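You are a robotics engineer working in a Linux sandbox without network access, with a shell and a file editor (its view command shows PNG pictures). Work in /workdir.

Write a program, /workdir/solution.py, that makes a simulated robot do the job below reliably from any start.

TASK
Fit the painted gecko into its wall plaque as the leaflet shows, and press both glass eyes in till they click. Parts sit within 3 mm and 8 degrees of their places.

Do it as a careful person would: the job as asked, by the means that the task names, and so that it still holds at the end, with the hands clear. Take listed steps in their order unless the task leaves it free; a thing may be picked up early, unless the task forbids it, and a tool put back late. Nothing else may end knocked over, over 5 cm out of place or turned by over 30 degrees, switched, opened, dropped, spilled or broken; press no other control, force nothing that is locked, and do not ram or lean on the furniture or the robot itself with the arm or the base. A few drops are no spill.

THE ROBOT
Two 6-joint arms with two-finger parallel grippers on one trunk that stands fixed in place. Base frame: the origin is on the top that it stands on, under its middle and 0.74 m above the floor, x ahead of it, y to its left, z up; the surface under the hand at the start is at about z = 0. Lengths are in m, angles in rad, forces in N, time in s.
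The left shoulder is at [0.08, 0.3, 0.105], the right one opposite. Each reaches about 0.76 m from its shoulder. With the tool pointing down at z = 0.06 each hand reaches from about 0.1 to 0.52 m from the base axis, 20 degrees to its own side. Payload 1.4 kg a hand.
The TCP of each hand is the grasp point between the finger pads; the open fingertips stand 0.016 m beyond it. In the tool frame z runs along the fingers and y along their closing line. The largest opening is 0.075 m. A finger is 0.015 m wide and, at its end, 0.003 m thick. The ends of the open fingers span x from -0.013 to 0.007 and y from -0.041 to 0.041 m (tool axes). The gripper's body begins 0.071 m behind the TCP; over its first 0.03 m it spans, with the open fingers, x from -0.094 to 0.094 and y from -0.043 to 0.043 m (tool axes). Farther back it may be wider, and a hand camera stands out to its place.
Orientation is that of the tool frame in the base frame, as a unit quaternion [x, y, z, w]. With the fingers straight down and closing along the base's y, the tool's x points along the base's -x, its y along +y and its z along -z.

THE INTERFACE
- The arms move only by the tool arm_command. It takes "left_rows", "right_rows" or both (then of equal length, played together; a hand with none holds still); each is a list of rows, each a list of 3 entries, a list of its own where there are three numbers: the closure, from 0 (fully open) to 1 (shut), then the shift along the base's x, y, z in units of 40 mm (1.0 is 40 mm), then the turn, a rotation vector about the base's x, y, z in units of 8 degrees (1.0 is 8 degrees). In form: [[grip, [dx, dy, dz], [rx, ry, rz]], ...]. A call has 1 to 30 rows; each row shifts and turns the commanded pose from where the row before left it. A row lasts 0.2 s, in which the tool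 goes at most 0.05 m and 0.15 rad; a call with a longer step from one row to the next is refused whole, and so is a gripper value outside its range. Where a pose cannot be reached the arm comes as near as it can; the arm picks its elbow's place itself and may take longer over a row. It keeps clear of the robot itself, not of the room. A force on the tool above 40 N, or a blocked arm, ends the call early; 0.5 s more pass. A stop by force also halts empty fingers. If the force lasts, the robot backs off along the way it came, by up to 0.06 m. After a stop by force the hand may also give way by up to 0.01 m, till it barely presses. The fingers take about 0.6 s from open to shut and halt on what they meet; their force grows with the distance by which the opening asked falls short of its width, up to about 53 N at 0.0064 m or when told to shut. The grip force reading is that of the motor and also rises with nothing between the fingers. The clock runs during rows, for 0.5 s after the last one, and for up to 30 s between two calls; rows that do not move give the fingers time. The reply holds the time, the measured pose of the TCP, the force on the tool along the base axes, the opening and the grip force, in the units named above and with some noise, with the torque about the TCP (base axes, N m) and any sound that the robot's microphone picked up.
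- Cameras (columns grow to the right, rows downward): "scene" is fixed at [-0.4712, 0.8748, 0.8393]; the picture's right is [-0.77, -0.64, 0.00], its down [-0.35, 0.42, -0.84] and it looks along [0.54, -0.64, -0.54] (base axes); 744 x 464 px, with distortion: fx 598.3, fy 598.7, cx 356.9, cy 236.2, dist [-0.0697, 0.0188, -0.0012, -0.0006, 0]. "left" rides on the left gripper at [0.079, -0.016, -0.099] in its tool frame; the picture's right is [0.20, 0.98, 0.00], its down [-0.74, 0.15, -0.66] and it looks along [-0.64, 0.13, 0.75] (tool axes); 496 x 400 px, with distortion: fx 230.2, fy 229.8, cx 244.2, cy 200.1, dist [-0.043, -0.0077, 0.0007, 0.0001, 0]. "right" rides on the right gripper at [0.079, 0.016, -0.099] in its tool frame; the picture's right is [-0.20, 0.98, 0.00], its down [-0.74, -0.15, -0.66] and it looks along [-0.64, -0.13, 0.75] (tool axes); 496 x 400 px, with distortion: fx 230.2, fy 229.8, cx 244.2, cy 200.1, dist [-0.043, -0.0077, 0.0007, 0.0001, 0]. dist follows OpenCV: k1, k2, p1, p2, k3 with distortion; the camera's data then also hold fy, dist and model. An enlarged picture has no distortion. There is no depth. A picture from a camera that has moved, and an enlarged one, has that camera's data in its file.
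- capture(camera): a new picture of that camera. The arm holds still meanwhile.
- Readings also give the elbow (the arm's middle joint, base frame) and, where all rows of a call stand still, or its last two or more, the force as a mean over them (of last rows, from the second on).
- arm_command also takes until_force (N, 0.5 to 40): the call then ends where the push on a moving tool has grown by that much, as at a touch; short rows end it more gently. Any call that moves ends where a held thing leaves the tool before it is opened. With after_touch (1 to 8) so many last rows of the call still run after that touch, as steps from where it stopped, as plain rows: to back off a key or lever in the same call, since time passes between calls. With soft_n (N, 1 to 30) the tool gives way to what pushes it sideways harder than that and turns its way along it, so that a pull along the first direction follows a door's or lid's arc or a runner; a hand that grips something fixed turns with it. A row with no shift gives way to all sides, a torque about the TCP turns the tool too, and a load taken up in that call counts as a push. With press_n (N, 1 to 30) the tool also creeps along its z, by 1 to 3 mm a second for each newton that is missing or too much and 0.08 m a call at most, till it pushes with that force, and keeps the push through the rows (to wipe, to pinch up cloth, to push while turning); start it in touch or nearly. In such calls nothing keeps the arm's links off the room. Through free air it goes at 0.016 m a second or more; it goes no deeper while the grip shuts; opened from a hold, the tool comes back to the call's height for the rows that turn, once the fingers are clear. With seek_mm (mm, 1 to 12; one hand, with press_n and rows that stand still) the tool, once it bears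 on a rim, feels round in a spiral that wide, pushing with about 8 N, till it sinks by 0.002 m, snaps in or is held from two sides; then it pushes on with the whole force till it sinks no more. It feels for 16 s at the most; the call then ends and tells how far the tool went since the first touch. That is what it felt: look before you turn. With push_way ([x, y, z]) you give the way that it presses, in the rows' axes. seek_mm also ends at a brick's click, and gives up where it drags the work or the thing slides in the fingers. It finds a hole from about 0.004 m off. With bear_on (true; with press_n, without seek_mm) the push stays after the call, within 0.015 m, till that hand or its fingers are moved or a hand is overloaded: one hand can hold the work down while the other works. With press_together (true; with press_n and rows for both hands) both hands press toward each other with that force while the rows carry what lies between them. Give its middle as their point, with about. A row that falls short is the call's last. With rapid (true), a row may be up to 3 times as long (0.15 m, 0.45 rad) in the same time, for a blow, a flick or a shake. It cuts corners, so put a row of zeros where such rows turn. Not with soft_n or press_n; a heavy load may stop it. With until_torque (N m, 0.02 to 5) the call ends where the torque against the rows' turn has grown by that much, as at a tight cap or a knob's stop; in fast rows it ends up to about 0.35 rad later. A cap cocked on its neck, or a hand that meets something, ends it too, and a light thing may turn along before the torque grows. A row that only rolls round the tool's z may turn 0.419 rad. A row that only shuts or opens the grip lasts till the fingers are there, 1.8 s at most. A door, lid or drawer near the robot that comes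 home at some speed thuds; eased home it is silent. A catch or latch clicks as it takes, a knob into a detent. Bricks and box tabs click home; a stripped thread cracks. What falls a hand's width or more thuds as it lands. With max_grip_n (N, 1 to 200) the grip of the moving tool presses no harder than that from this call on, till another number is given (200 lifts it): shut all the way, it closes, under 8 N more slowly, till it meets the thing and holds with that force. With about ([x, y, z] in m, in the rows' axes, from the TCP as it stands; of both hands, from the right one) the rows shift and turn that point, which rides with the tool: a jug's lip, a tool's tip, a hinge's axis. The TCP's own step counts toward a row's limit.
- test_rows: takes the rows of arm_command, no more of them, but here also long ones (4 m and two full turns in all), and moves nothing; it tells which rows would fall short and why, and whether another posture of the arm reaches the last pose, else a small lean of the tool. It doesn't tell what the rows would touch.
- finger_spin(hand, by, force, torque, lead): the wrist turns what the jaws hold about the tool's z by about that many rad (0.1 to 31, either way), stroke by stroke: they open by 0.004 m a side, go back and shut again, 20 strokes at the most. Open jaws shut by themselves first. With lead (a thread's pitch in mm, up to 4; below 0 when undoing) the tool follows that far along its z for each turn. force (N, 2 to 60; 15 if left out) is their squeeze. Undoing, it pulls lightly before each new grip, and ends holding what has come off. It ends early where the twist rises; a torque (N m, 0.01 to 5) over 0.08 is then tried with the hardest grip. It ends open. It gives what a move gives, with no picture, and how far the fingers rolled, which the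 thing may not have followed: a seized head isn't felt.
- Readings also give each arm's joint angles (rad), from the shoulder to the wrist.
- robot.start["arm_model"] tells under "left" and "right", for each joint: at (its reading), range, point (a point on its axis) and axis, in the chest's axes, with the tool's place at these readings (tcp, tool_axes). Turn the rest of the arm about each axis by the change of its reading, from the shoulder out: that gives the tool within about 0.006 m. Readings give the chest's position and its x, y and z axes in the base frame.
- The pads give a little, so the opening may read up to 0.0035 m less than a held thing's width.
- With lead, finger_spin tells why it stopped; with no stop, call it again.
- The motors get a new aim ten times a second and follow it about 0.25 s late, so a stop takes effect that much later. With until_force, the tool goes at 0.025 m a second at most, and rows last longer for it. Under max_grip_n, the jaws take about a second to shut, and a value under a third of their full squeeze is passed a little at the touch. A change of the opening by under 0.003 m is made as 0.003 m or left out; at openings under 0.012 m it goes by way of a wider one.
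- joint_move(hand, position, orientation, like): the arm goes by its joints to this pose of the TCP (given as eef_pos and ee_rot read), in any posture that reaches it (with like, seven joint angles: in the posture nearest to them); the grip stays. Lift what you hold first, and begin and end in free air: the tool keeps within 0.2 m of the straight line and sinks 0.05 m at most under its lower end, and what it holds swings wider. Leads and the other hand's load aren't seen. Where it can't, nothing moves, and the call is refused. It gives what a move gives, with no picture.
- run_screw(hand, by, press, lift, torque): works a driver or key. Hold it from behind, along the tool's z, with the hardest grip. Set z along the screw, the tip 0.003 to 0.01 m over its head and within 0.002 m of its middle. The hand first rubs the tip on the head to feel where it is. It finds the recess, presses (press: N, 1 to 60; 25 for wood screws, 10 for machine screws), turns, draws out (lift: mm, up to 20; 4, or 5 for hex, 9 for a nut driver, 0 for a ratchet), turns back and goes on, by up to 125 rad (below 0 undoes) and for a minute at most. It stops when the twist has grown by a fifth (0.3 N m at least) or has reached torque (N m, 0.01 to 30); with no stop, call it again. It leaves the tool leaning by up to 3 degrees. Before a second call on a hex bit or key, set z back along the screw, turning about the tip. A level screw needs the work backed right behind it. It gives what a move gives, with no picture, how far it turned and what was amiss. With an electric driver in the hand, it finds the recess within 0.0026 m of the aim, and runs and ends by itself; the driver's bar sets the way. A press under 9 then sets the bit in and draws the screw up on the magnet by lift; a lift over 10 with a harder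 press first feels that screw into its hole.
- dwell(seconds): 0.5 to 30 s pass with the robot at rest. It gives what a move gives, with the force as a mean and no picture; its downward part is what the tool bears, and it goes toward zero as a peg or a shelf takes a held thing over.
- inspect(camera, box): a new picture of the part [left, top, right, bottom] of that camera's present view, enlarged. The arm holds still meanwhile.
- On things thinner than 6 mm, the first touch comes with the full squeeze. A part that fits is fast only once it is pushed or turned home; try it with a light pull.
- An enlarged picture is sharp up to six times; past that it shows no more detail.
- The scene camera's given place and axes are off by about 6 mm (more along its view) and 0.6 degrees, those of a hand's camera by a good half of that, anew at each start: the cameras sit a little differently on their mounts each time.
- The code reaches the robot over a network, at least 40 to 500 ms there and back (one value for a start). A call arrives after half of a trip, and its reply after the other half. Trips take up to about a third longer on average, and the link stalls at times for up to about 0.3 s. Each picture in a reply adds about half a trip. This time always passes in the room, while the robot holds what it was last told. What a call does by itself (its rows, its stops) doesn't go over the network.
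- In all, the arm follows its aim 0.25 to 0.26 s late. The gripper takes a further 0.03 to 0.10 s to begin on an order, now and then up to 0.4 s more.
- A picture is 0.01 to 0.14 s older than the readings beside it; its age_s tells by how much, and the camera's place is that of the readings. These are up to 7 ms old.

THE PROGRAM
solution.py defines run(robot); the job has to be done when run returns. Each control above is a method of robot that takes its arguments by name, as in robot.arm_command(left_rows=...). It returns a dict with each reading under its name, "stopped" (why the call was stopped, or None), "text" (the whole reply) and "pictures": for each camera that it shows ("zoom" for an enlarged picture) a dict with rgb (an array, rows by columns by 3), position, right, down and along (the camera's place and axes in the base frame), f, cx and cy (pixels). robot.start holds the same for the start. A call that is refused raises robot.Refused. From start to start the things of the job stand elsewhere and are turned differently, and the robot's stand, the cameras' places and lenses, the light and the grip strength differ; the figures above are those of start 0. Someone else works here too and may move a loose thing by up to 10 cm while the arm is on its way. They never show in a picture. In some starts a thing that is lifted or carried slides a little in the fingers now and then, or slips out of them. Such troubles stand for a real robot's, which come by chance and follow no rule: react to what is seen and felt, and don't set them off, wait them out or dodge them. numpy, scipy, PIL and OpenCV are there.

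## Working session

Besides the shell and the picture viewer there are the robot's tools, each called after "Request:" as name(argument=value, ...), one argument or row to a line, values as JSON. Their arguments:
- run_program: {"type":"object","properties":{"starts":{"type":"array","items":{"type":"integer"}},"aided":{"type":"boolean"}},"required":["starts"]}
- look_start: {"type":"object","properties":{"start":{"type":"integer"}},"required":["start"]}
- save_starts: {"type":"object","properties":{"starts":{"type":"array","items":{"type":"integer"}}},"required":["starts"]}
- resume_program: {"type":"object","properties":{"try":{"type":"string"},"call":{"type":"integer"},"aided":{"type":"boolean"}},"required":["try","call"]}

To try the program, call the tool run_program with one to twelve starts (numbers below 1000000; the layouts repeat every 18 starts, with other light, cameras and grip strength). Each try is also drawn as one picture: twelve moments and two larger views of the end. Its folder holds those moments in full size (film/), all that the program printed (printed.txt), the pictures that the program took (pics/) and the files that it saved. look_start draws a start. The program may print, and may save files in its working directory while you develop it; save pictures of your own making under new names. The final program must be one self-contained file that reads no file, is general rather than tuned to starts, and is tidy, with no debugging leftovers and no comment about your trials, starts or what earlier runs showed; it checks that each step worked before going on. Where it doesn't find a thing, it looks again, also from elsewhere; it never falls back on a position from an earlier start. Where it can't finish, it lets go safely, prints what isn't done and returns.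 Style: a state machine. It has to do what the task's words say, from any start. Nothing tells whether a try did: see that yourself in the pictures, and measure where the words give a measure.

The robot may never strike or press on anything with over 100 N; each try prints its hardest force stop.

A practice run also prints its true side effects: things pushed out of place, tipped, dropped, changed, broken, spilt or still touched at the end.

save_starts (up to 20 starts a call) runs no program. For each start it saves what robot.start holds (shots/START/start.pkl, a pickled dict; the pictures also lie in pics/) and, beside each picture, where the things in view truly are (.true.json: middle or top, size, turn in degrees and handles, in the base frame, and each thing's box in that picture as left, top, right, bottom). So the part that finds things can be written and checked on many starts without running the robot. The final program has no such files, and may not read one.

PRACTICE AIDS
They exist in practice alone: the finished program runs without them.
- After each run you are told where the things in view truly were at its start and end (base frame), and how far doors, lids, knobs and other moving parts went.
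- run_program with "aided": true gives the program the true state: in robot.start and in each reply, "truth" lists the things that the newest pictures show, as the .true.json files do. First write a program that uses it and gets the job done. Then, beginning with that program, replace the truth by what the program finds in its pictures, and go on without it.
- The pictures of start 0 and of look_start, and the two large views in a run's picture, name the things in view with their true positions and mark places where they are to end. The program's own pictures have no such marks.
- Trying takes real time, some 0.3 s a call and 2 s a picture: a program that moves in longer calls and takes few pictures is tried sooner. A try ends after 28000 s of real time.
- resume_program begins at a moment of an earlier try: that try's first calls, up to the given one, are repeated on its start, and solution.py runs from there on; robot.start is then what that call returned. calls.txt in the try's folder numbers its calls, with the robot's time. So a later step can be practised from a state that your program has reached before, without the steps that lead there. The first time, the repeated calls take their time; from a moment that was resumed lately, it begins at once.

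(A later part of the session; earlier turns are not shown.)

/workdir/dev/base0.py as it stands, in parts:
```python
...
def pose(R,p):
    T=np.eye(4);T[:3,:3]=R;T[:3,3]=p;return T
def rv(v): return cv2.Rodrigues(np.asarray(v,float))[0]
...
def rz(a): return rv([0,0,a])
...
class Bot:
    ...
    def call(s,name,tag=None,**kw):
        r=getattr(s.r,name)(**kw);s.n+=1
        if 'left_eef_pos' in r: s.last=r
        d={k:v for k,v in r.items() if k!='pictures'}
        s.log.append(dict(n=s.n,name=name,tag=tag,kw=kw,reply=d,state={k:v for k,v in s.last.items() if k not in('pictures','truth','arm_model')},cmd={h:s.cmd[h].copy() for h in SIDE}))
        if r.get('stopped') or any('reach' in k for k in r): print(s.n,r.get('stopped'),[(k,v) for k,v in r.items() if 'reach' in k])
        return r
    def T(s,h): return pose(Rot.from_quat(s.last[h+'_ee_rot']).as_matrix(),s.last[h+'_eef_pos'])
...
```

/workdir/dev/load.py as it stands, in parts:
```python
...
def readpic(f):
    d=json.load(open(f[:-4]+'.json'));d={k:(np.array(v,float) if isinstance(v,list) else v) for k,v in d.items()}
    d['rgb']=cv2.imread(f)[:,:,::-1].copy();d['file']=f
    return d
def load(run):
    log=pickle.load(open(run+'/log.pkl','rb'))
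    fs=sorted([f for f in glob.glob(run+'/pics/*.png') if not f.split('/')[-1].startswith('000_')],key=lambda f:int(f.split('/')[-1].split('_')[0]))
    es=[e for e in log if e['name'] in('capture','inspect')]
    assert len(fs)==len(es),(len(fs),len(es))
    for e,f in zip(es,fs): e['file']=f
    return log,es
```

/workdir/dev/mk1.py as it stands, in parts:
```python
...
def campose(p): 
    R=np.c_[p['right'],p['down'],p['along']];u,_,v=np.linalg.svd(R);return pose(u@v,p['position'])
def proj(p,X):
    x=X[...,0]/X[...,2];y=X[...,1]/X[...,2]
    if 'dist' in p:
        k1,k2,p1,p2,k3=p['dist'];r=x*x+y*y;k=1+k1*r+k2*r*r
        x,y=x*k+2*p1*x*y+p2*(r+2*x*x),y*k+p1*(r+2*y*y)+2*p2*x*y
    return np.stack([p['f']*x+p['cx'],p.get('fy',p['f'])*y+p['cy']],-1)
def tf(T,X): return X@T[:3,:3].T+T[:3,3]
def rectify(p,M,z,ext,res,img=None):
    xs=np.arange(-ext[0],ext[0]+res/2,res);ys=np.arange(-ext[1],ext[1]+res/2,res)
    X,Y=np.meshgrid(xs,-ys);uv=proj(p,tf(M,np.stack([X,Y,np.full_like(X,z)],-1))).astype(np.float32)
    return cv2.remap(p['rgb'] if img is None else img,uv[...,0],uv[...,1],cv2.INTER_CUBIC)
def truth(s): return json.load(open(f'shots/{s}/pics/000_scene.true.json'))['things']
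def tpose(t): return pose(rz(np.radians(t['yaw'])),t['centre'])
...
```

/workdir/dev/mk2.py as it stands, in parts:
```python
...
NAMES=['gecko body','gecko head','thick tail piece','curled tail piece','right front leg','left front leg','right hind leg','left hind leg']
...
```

View /workdir/v/a.png

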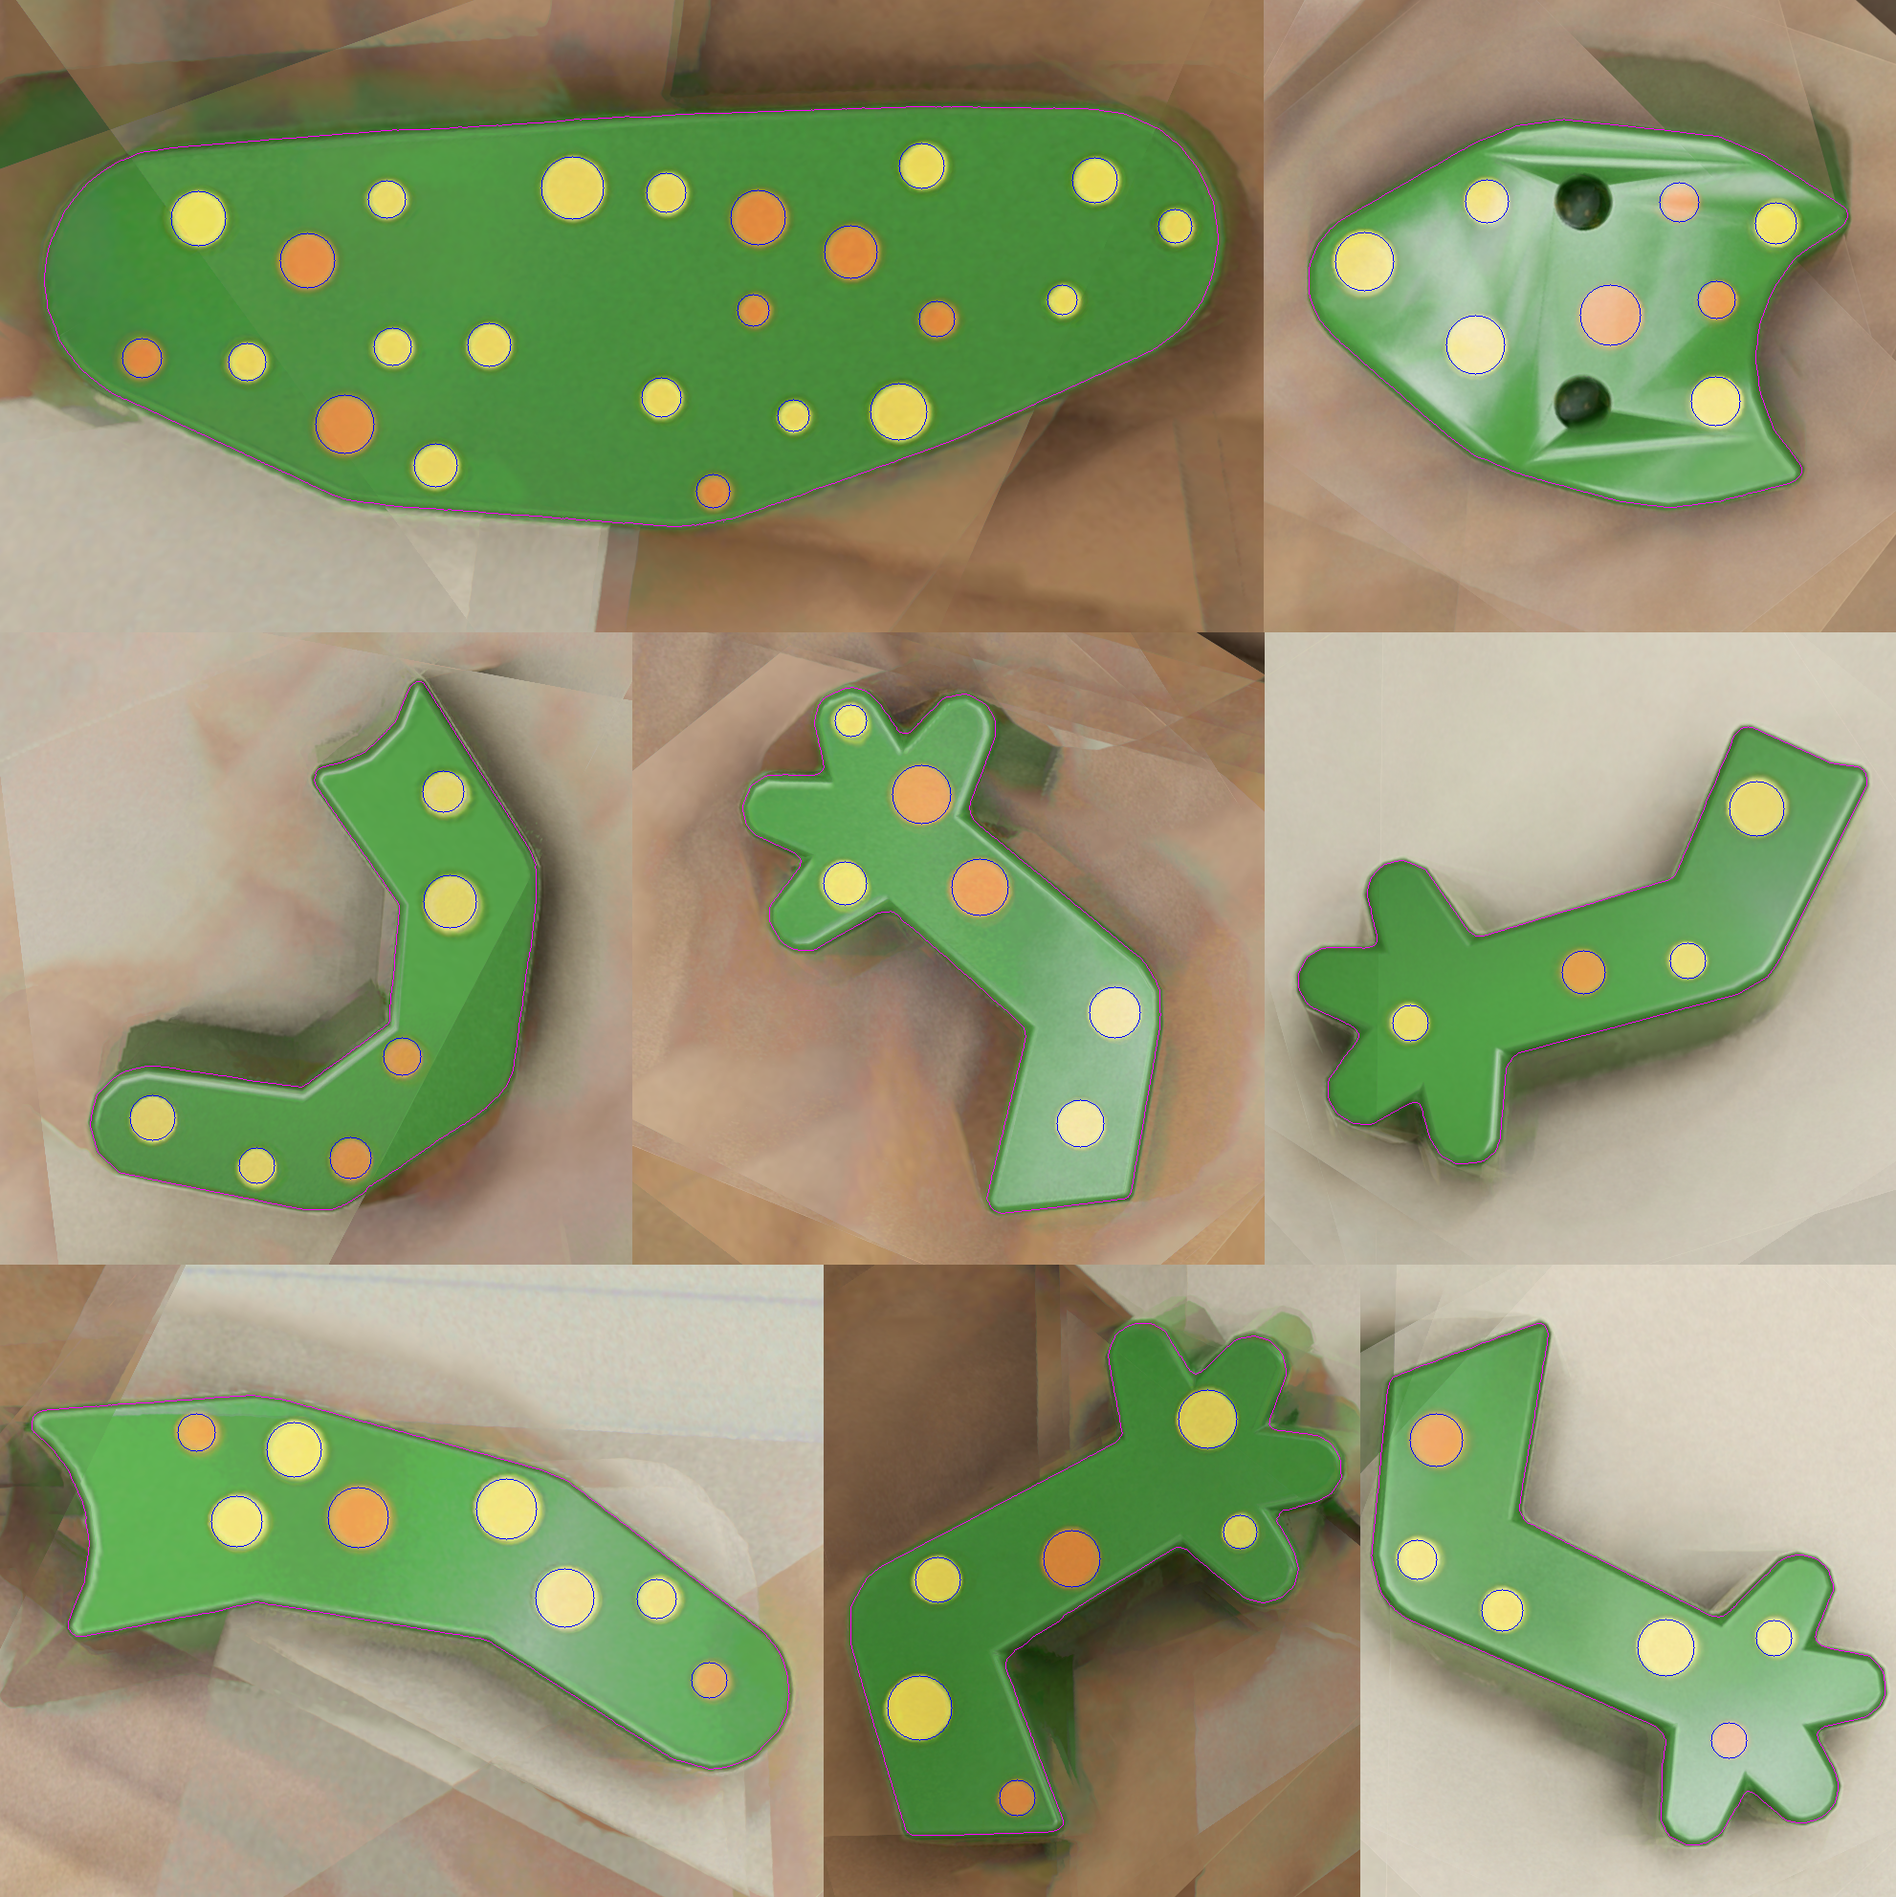

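```bash
cd /workdir; cat > dev/mk5.py <<'EOF'
from mk2 import *
model,views,cal=pickle.load(open('dev/ba.pkl','rb'));G=pickle.load(open('dev/G.pkl','rb'))
# head dots with free height
hv=[v for v in views if v['n']=='gecko head']
def ex(x): return pose(rv(x[3:]),x[:3])
def res(x):
    D=x[:24].reshape(8,3);r=[(D[:,:2]-model['gecko head'][:,:2]).ravel()/.001,(D[:,2]-.008)/.002]
    for i,v in enumerate(hv):
        y=x[24+6*i:30+6*i];r+=[(proj(v['p'],tf(v['M']@ex(y),D[v['ii']]))-v['d'][:,:2]).ravel()/.05,y/([.001]*3+[.003 if v['cam']=='scene' else .05]*3)]
    return np.concatenate(r)
s=least_squares(res,np.r_[np.c_[model['gecko head'][:,:2],[.008]*8].ravel(),np.zeros(6*len(hv))],x_scale='jac');print(s.x[:24].reshape(8,3)*1e3,s.fun.std())
ext=(.16,.1);res_=.0002;acc=[];ims=[]
for run,s in(('004_start13',13),('004_start2',2),('005_start4',4),('005_start12',12)):
    log,es=load('runs/'+run);t=truth(s)[0];S=[]
    for e in es:
        if e['tag'] in('gecko plaque',('scene','plaque')):
            p=readpic(e['file']);M=np.linalg.inv(campose(p)@cal[s])@tpose(t)
            im=rectify(p,M,.008,ext,res_).astype(np.float32);ok=rectify(p,M,.008,ext,res_,np.ones(p['rgb'].shape[:2],np.float32))>.99
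            S.append((im,ni.binary_erosion(ok,iterations=8)*p['f']**4))
    im=sum(a*w[...,None] for a,w in S)/(sum(w for a,w in S)[...,None]+1e-9);ims.append(im)
    R=cv2.GaussianBlur(im[...,0].astype(np.float32),(0,0),.7)
    k=np.ones((15,15),np.uint8);hi=cv2.dilate(R,k);lo=cv2.erode(R,k)
    th=cv2.threshold(R[150:-150,100:-100].astype(np.uint8),0,255,cv2.THRESH_OTSU)[0]
    m=np.where((hi>th)&(lo<th)&(hi-lo>60),R<(hi+lo)/2,R<th)
    lab,_=ni.label(m);m=ni.binary_fill_holes(lab==lab[500,650]);sd=(ni.distance_transform_edt(~m)-ni.distance_transform_edt(m));sd=sd-.5*np.sign(sd)
    acc.append(cv2.GaussianBlur(sd.astype(np.float32),(0,0),1))
ref=acc[3];al=[]
c=cv2.findContours((ref<0).astype(np.uint8),cv2.RETR_EXTERNAL,cv2.CHAIN_APPROX_NONE)[0][0][:,0].astype(float)-[800,500]
r0=ni.map_coordinates(ref,(c+[800,500]).T[::-1],order=1);ps=[]
for a in acc:
    f=lambda x:ni.map_coordinates(a,(c@rz(x[2]/500)[:2,:2].T+x[:2]+[800,500]).T[::-1],order=1)-r0
    s=least_squares(f,[0.01,0.01,0.01],loss='soft_l1',f_scale=.5,diff_step=None);print(s.x,s.fun.std()*.2,'mm');ps.append(s.x)
ps=np.array(ps);mean=ps.mean(0)
X=np.stack(np.meshgrid(np.arange(1601)-800,np.arange(1001)-500),-1)
def w(a,x):
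    u=(X@rz((x[2]-mean[2])/500)[:2,:2].T+x[:2]-mean[:2]+[800,500]).astype(np.float32);return cv2.remap(a.astype(np.float32),u[...,0],u[...,1],cv2.INTER_LINEAR,borderMode=cv2.BORDER_REPLICATE)
sd=np.median([w(a,x) for a,x in zip(acc,ps)],0)*res_;im=np.mean([w(a,x) for a,x in zip(ims,ps)],0)
pickle.dump((sd,im),open('dev/recess.pkl','wb'))
cv2.imwrite('v/a.png',im[:,:,::-1])
EOF
python3 dev/mk5.py 2>&1 | tail -20
```

```text
[ WARN:0@3.700] global loadsave.cpp:1063 imwrite_ Unsupported depth image for selected encoder is fallbacked to CV_8U.
[[ -9.6814  11.8847   7.9916]
 [ 10.4357  11.9315   7.6122]
 [ 20.5526   9.7004   7.9907]
 [-22.4391   5.6228   8.0007]
 [ 14.355    1.6978   8.1257]
 [  3.2744   0.0727   7.9912]
 [-10.8019  -3.0386   7.696 ]
 [ 14.3138  -8.9617   7.9318]] 3.486579121850945
[-0.0921  1.7018 -4.2703] 0.06812363 mm
[-1.7857 -1.214  -3.3553] 0.08369156 mm
[ 1.7958  0.854  -2.5296] 0.07727737 mm
[ 0. -0.  0.] 3.264617e-07 mm
```

View /workdir/v/a.png

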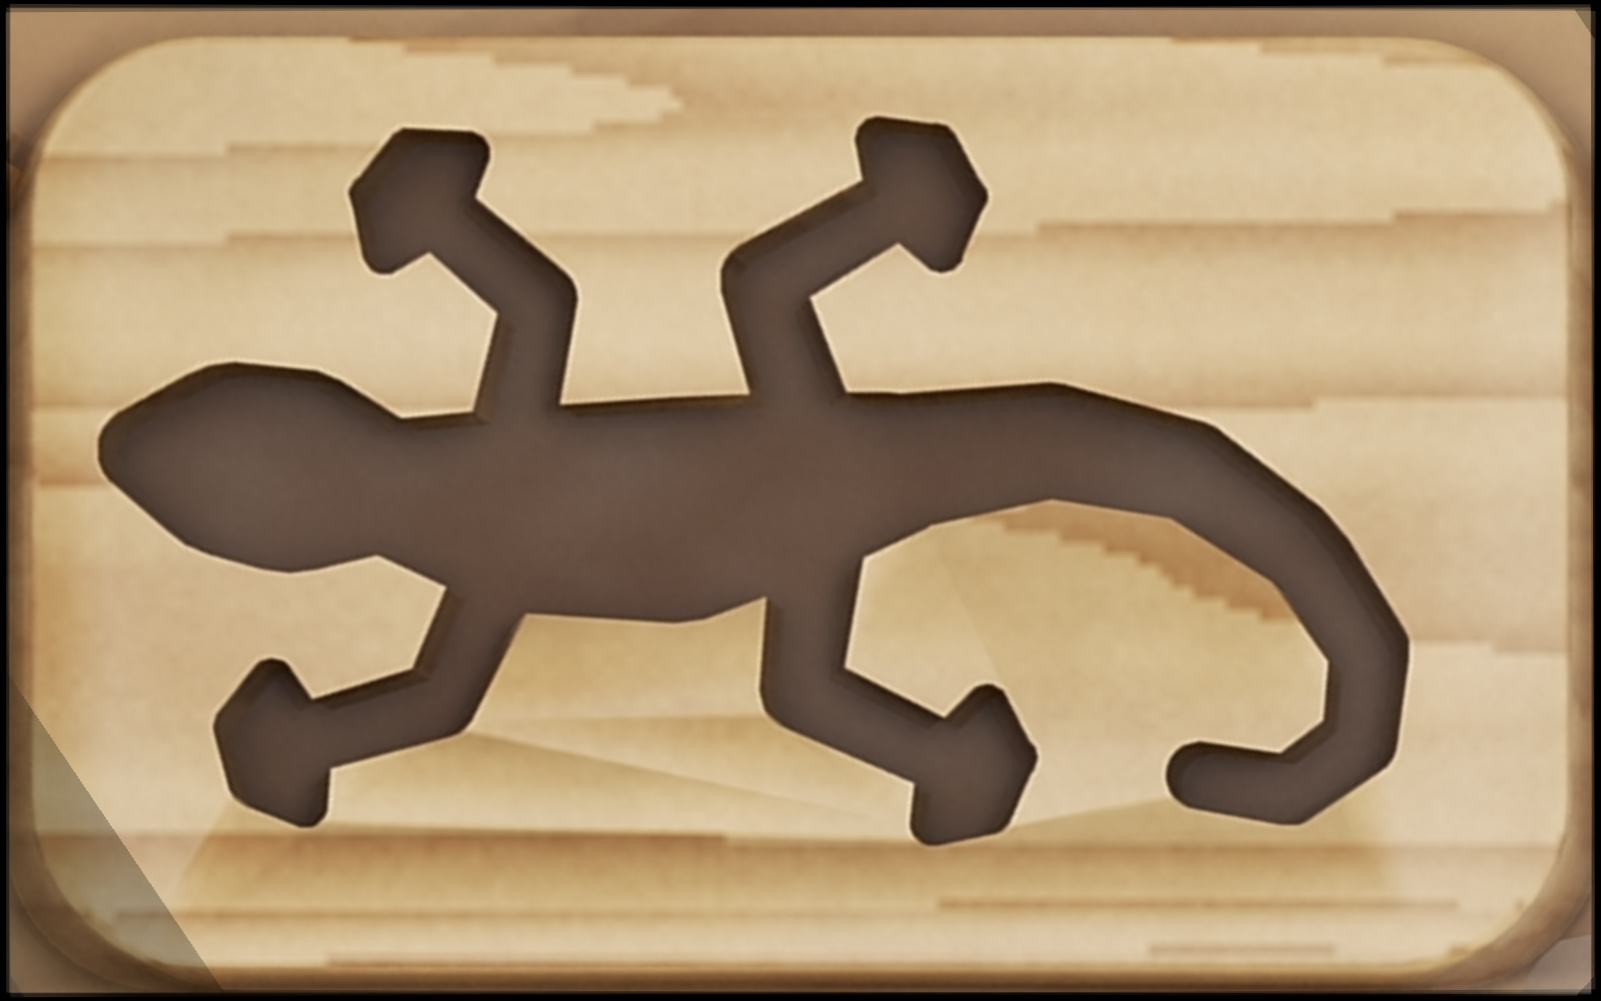

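```bash
cd /workdir; cat > dev/mk6.py <<'EOF'
from mk2 import *
model,views,cal=pickle.load(open('dev/ba.pkl','rb'));G=pickle.load(open('dev/G.pkl','rb'));sd,im=pickle.load(open('dev/recess.pkl','rb'))
def simplify(c,eps):
    # polygon through line fits to the runs between Douglas-Peucker corners
    P=cv2.approxPolyDP((c*1e4).astype(np.float32)[:,None],eps*1e4,True)[:,0]/1e4
    from scipy.spatial import cKDTree
    for it in range(3):
        A,B=P,np.roll(P,-1,0);E=B-A;t=np.clip(((c[:,None]-A)*E).sum(2)/(E*E).sum(1),0,1)
        k=np.linalg.norm(c[:,None]-A-t[...,None]*E,axis=2).argmin(1);t=t[np.arange(len(c)),k]
        N=np.c_[E[:,1],-E[:,0]]/np.linalg.norm(E,axis=1)[:,None];J=np.zeros((len(c),len(P),2))
        J[np.arange(len(c)),k]=N[k]*(1-t)[:,None];J[np.arange(len(c)),(k+1)%len(P)]+=N[k]*t[:,None];J=J.reshape(len(c),-1)
        r=((c-A[k])*N[k]).sum(1);P=P+np.linalg.solve(J.T@J+.5*np.eye(J.shape[1]),J.T@r).reshape(-1,2)
    a=(P[:,0]*np.roll(P[:,1],-1)-P[:,1]*np.roll(P[:,0],-1)).sum()
    return P if a>0 else P[::-1]
def contour(m,up):
    return max(cv2.findContours(m.astype(np.uint8),cv2.RETR_EXTERNAL,cv2.CHAIN_APPROX_NONE)[0],key=len)[:,0].astype(float)
big=cv2.resize(sd,None,fx=4,fy=4,interpolation=cv2.INTER_LINEAR);c=(contour(big<.000025,4)+.5)/4-.5
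REC=simplify(np.c_[c[:,0]*.0002-.16,.1-c[:,1]*.0002][::2],.00018);print('recess',len(REC))
SD=lambda P:ni.map_coordinates(sd,[(.1-P[:,1])/.0002,(P[:,0]+.16)/.0002],order=1)
guess={'gecko body':(655,503),'gecko head':(240,467),'thick tail piece':(1150,482),'curled tail piece':(1290,685),'right front leg':(463,268),'left front leg':(368,705),'right hind leg':(853,258),'left hind leg':(898,703)}
out={};vis=np.clip(im[:,:,::-1],0,255).astype(np.uint8).copy()
px=lambda P:(np.c_[(P[:,0]+.16)/.0002,(.1-P[:,1])/.0002]*16).astype(np.int32)
for n in NAMES:
    m=ni.gaussian_filter((G[n]>.85).astype(float),1.5)>.4;c=contour(m,1);c=np.c_[c[:,0]*1e-4-.066,.033-c[:,1]*1e-4]
    P=simplify(c,.0002);x=np.array([guess[n][0]*.0002-.16,.1-guess[n][1]*.0002,0,.001])
    for lim in(.003,.002,.001,.0004,.0003):
        f=lambda x:SD(c@rz(x[2])[:2,:2].T+x[:2])+x[3]
        k=abs(f(x))<lim;x=least_squares(lambda x:f(x)[k]*1e3,x,x_scale=[1e-3,1e-3,.02,1e-3],diff_step=1e-3,loss='soft_l1',f_scale=.2).x
    print(n,len(P),'place',x[:2]*1e3,'yaw %.2f'%np.degrees(x[2]),'clear %.2f'%(x[3]*1e3),'rms %.3f'%(f(x)[k].std()*1e3),'used %.2f'%k.mean(),'bbox',(P.max(0)+P.min(0))*500,(P.max(0)-P.min(0))*1e3)
    R=rz(x[2])[:2,:2];D=model[n].copy();D[:,:2]=D[:,:2]@R.T
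    out[n]=dict(outline=P@R.T,dots=D,place=x[:2])
    cv2.polylines(vis,[px(P@R.T+x[:2])],True,(0,255,0),1,cv2.LINE_AA,4)
    if n=='gecko head':
        S=np.median([rectify(readpic(v['file']),v['M'],.008,(.03,.03),.00005) for v in views if v['n']==n],0)
        lab,_=ni.label(S[...,1]<100);H=[]
        for y in(.0118,-.009):
            mm=ni.binary_fill_holes(lab==lab[int((.03-y)/.00005),600]);yy,xx=np.nonzero(mm);H.append([xx.mean()*5e-5-.03,.03-yy.mean()*5e-5]);print('hole',np.array(H[-1])*1e3,2*np.sqrt(mm.sum()/np.pi)*.05)
        out[n]['holes']=np.array(H)@R.T
cv2.polylines(vis,[px(REC)],True,(0,0,255),1,cv2.LINE_AA,4)
pickle.dump((out,REC),open('dev/model.pkl','wb'));cv2.imwrite('v/a.png',vis)
EOF
python3 dev/mk6.py 2>&1 | tail -20
```

```text
recess 188
gecko body 33 place [-29.771   -1.5242] yaw 0.54 clear 1.01 rms 0.077 used 0.54 bbox [-0.0513 -0.0822] [122.8039  43.9782]
gecko head 32 place [-111.4278    6.3524] yaw -0.08 clear 0.77 rms 0.071 used 0.79 bbox [-0.1474  0.2561] [56.3094 40.6664]
hole [ 0.4069 11.9513] 5.697197477195357
hole [ 0.2572 -8.9813] 5.463616121792955
thick tail piece 30 place [66.4651  3.3892] yaw 0.24 clear 0.80 rms 0.081 used 0.77 bbox [-0.1272 -0.1397] [79.196  39.1519]
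curled tail piece 29 place [ 97.7831 -36.8574] yaw -0.43 clear 0.81 rms 0.113 used 0.91 bbox [-0.337   0.3418] [46.6841 55.3454]
right front leg 45 place [-67.9342  46.3577] yaw 0.03 clear 0.81 rms 0.099 used 0.71 bbox [ 0.2747 -0.1821] [43.6765 55.0837]
left front leg 48 place [-86.9761 -41.7516] yaw -0.20 clear 0.78 rms 0.095 used 0.70 bbox [0.2199 0.2962] [59.4463 45.6555]
right hind leg 47 place [10.2412 48.7699] yaw 0.12 clear 0.89 rms 0.114 used 0.70 bbox [0.4475 0.1519] [51.2957 53.5026]
left hind leg 48 place [ 19.505  -40.3833] yaw 0.02 clear 0.78 rms 0.123 used 0.69 bbox [-0.0355 -0.2901] [53.7287 54.6318]
```

View /workdir/v/a.png

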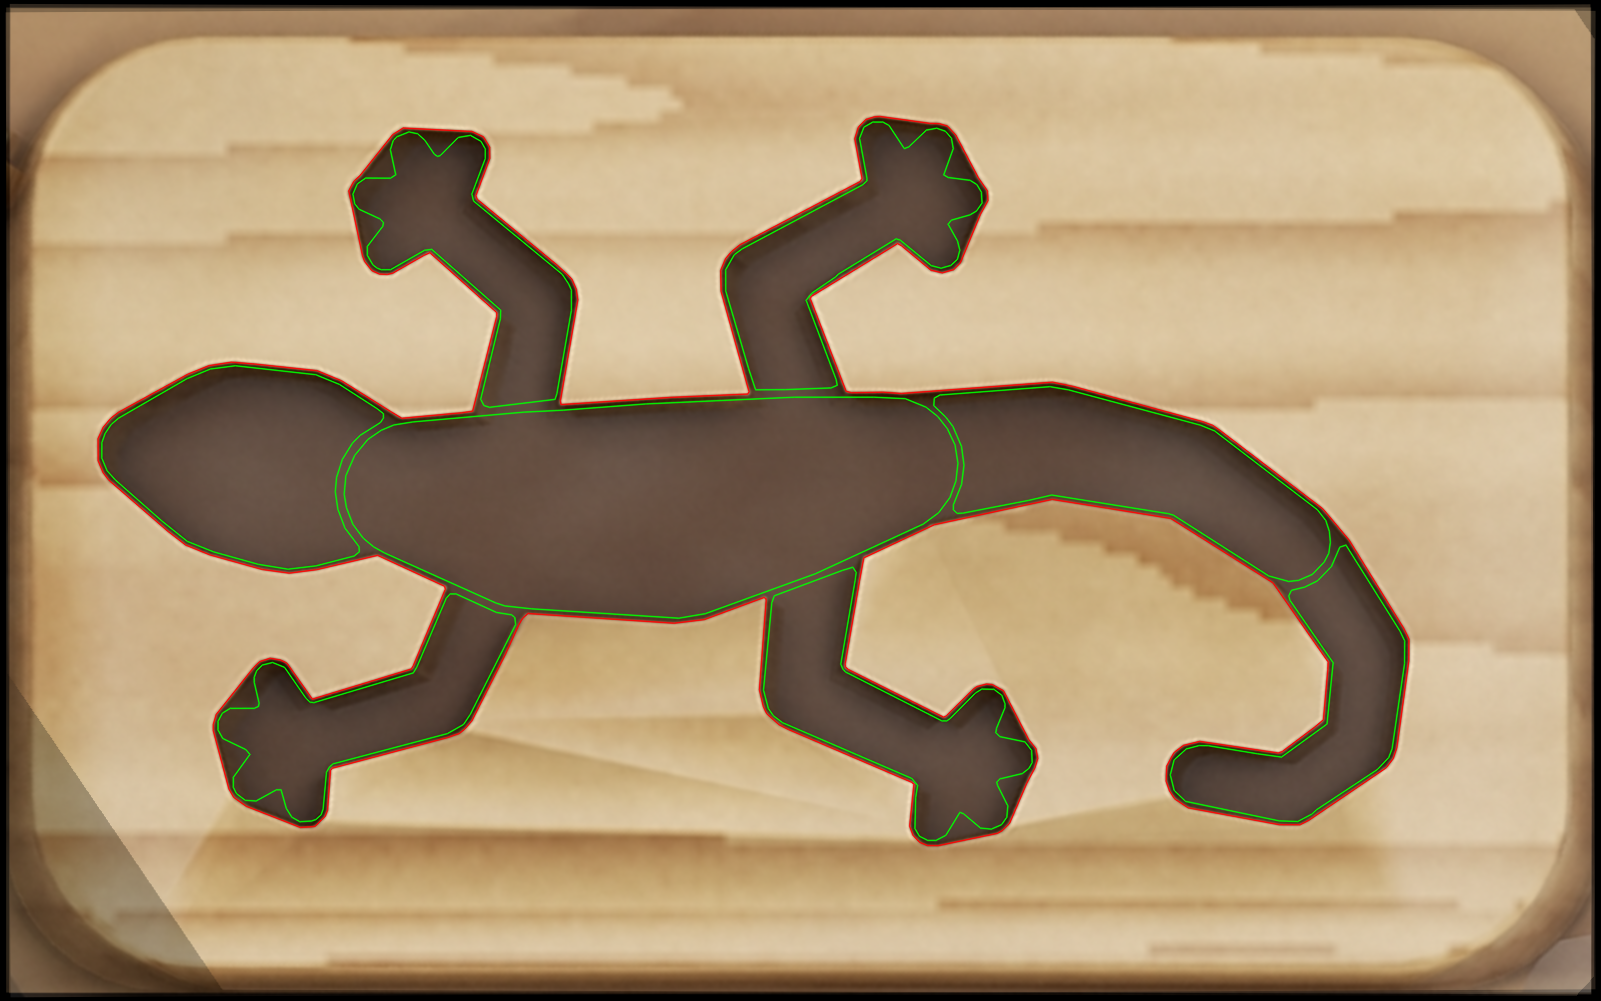

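```bash
cd /workdir
mkdir -p src; cat > dev/gen_model.py <<'EOF'
import pickle,numpy as np,cv2,textwrap
out,REC=pickle.load(open('dev/model.pkl','rb'))
def grow(P,d):
    E=np.roll(P,-1,0)-P;N=np.c_[E[:,1],-E[:,0]]/np.linalg.norm(E,axis=1)[:,None];M=N+np.roll(N,1,0)
    return P+d*M/np.maximum((M*N).sum(1),.6)[:,None]
def txt(A,ind,fmt='%.1f'):
    rows=[','.join((fmt%v).rstrip('0').rstrip('.') if '.' in fmt%v else fmt%v for v in r) for r in A]
    return '"""\n'+textwrap.fill(' '.join(rows),99,initial_indent=' '*ind,subsequent_indent=' '*ind,break_on_hyphens=False)+'"""'
short={'gecko body':'body','gecko head':'head','thick tail piece':'thick tail','curled tail piece':'curled tail'}
s='''
# --------------------------------------------------------------------------------------
# The kit's shapes, in mm. The plaque's frame has its origin in the plaque's middle, the
# gecko's head towards -x and z up. A part's frame has the same axes once it is fitted.
# --------------------------------------------------------------------------------------

def millimetres(text):
    return np.array([row.split(",") for row in text.split()], float) / 1000


RECESS = millimetres('''+txt(REC*1e3,4,'%.2f')+''')

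# name: (place in the plaque, outline, painted dots as x, y, radius), in the leaflet's order
SHAPES = {
'''
for n in ['gecko body','gecko head','thick tail piece','curled tail piece','left front leg','right front leg','left hind leg','right hind leg']:
    o=out[n];P=grow(o['outline'],.0002 if 'body' in n else 0)
    s+='    "%s": ("%.2f,%.2f", %s, %s),\n'%(short.get(n,n),*(o['place']*1e3),txt(P*1e3,8,'%.2f'),txt(o['dots'][:,:3]*1e3,8,'%.2f'))
s+='}\nSOCKETS = millimetres("%s")  # the eyes\' holes, in the head\'s frame\n'%' '.join('%.2f,%.2f,8'%tuple(h*1e3) for h in out['gecko head']['holes'])
open('src/b_shapes.py','w').write(s)
EOF
python3 dev/gen_model.py; wc src/b_shapes.py; tail -12 src/b_shapes.py
cat > src/a_geom.py <<'EOF'
"""Fit the painted gecko into its wall plaque and press both glass eyes in."""

import cv2
import numpy as np
from scipy import ndimage
from scipy.optimize import least_squares
from scipy.spatial.transform import Rotation


# --------------------------------------------------------------------------------------
# Poses are 4 x 4 matrices
# --------------------------------------------------------------------------------------

UP = np.array([0.0, 0.0, 1.0])
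DOWN = np.diag([-1.0, 1.0, -1.0])  # the tool's axes with the fingers straight down
DEG = np.pi / 180


def pose(rotation=np.eye(3), position=(0, 0, 0)):
    result = np.eye(4)
    result[:3, :3], result[:3, 3] = rotation, position
    return result


def rot(vector):
    return cv2.Rodrigues(np.asarray(vector, float))[0]


def rot_x(angle):
    return rot([angle, 0, 0])


def rot_y(angle):
    return rot([0, angle, 0])


def rot_z(angle):
    return rot([0, 0, angle])


def rotvec(rotation):
    return Rotation.from_matrix(rotation[:3, :3]).as_rotvec()


def inv(T):
    return pose(T[:3, :3].T, -T[:3, :3].T @ T[:3, 3])


def apply(T, points):
    return np.asarray(points) @ T[:3, :3].T + T[:3, 3]


def twist(x):
    """The pose that a shift x[:3] and a rotation vector x[3:] make."""
    return pose(rot(x[3:6]), x[:3])


def untwist(T):
    return np.r_[T[:3, 3], rotvec(T)]


def shifted(T, shift):
    return pose(T[:3, :3], T[:3, 3] + shift)


def flat_pose(x, y, z, yaw):
    return pose(rot_z(yaw), (x, y, z))


def yaw_of(T):
    return np.arctan2(T[1, 0] - T[0, 1], T[0, 0] + T[1, 1])


def tilt_of(T):
    return np.arccos(np.clip(T[2, 2], -1, 1))


def norm(vectors):
    return np.linalg.norm(vectors, axis=-1)


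def unit(vectors):
    return vectors / (norm(vectors)[..., None] + 1e-12)


def swing(start, end):
    """The smallest rotation that turns one unit vector onto another."""
    axis = np.cross(start, end)
    return rot(unit(axis) * np.arctan2(norm(axis), np.dot(start, end)))


def at_height(points, z):
    return np.c_[points, np.full(len(points), z)]


def along_outline(polygon, spacing):
    """Evenly spread points on a counter-clockwise polygon, and their outward normals."""
    sides = np.roll(polygon, -1, 0) - polygon
    ends = np.cumsum(norm(sides))
    stations = np.arange(spacing / 2, ends[-1], spacing)
    side = np.searchsorted(ends, stations)
    tangents = unit(sides[side])
    points = polygon[side] + sides[side] - tangents * (ends[side] - stations)[:, None]
    return points, np.c_[tangents[:, 1], -tangents[:, 0]]
EOF
```

```text
 118  696 9056 src/b_shapes.py
    "right hind leg": ("10.24,48.77", """
        18.77,25.08 16.98,25.68 14.94,25.3 11.43,21.95 10.52,21.61 7.47,26.25 6.23,26.91 4.24,26.91
        2.46,25.9 1.57,23.64 3.05,15.68 3.02,15.16 2.26,14.4 -21.89,1.57 -23.48,0.39 -25.19,-2.63
        -25.19,-6.88 -20.63,-22.33 -19.21,-26.64 -13.31,-26.6 -4.14,-26.26 -2.88,-25.73
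        -3.11,-24.57 -9.09,-8.74 -8.01,-7.33 -3.26,-4.09 -2.64,-3.49 8.89,3.55 9.68,3.32 15.92,-1.8
        17.88,-2.31 19.83,-1.76 21.15,-0.54 21.63,1.3 21.16,3.13 19.3,6.47 19.91,7.29 23.65,8.35
        24.98,9.12 26.07,10.74 25.94,12.88 25.04,14.42 23.66,15.26 19.33,15.82 18.41,16.35
        20.32,21.6 19.96,23.67""", """
        12.1,16.86,3.1 15.57,5.13,1.83 -2.07,2.28,3.06 -16.01,0.03,2.47 -17.96,-13.38,3.41
        -7.66,-22.72,1.91"""),
}
SOCKETS = millimetres("0.42,11.95,8 0.24,-8.98,8")  # the eyes' holes, in the head's frame
```

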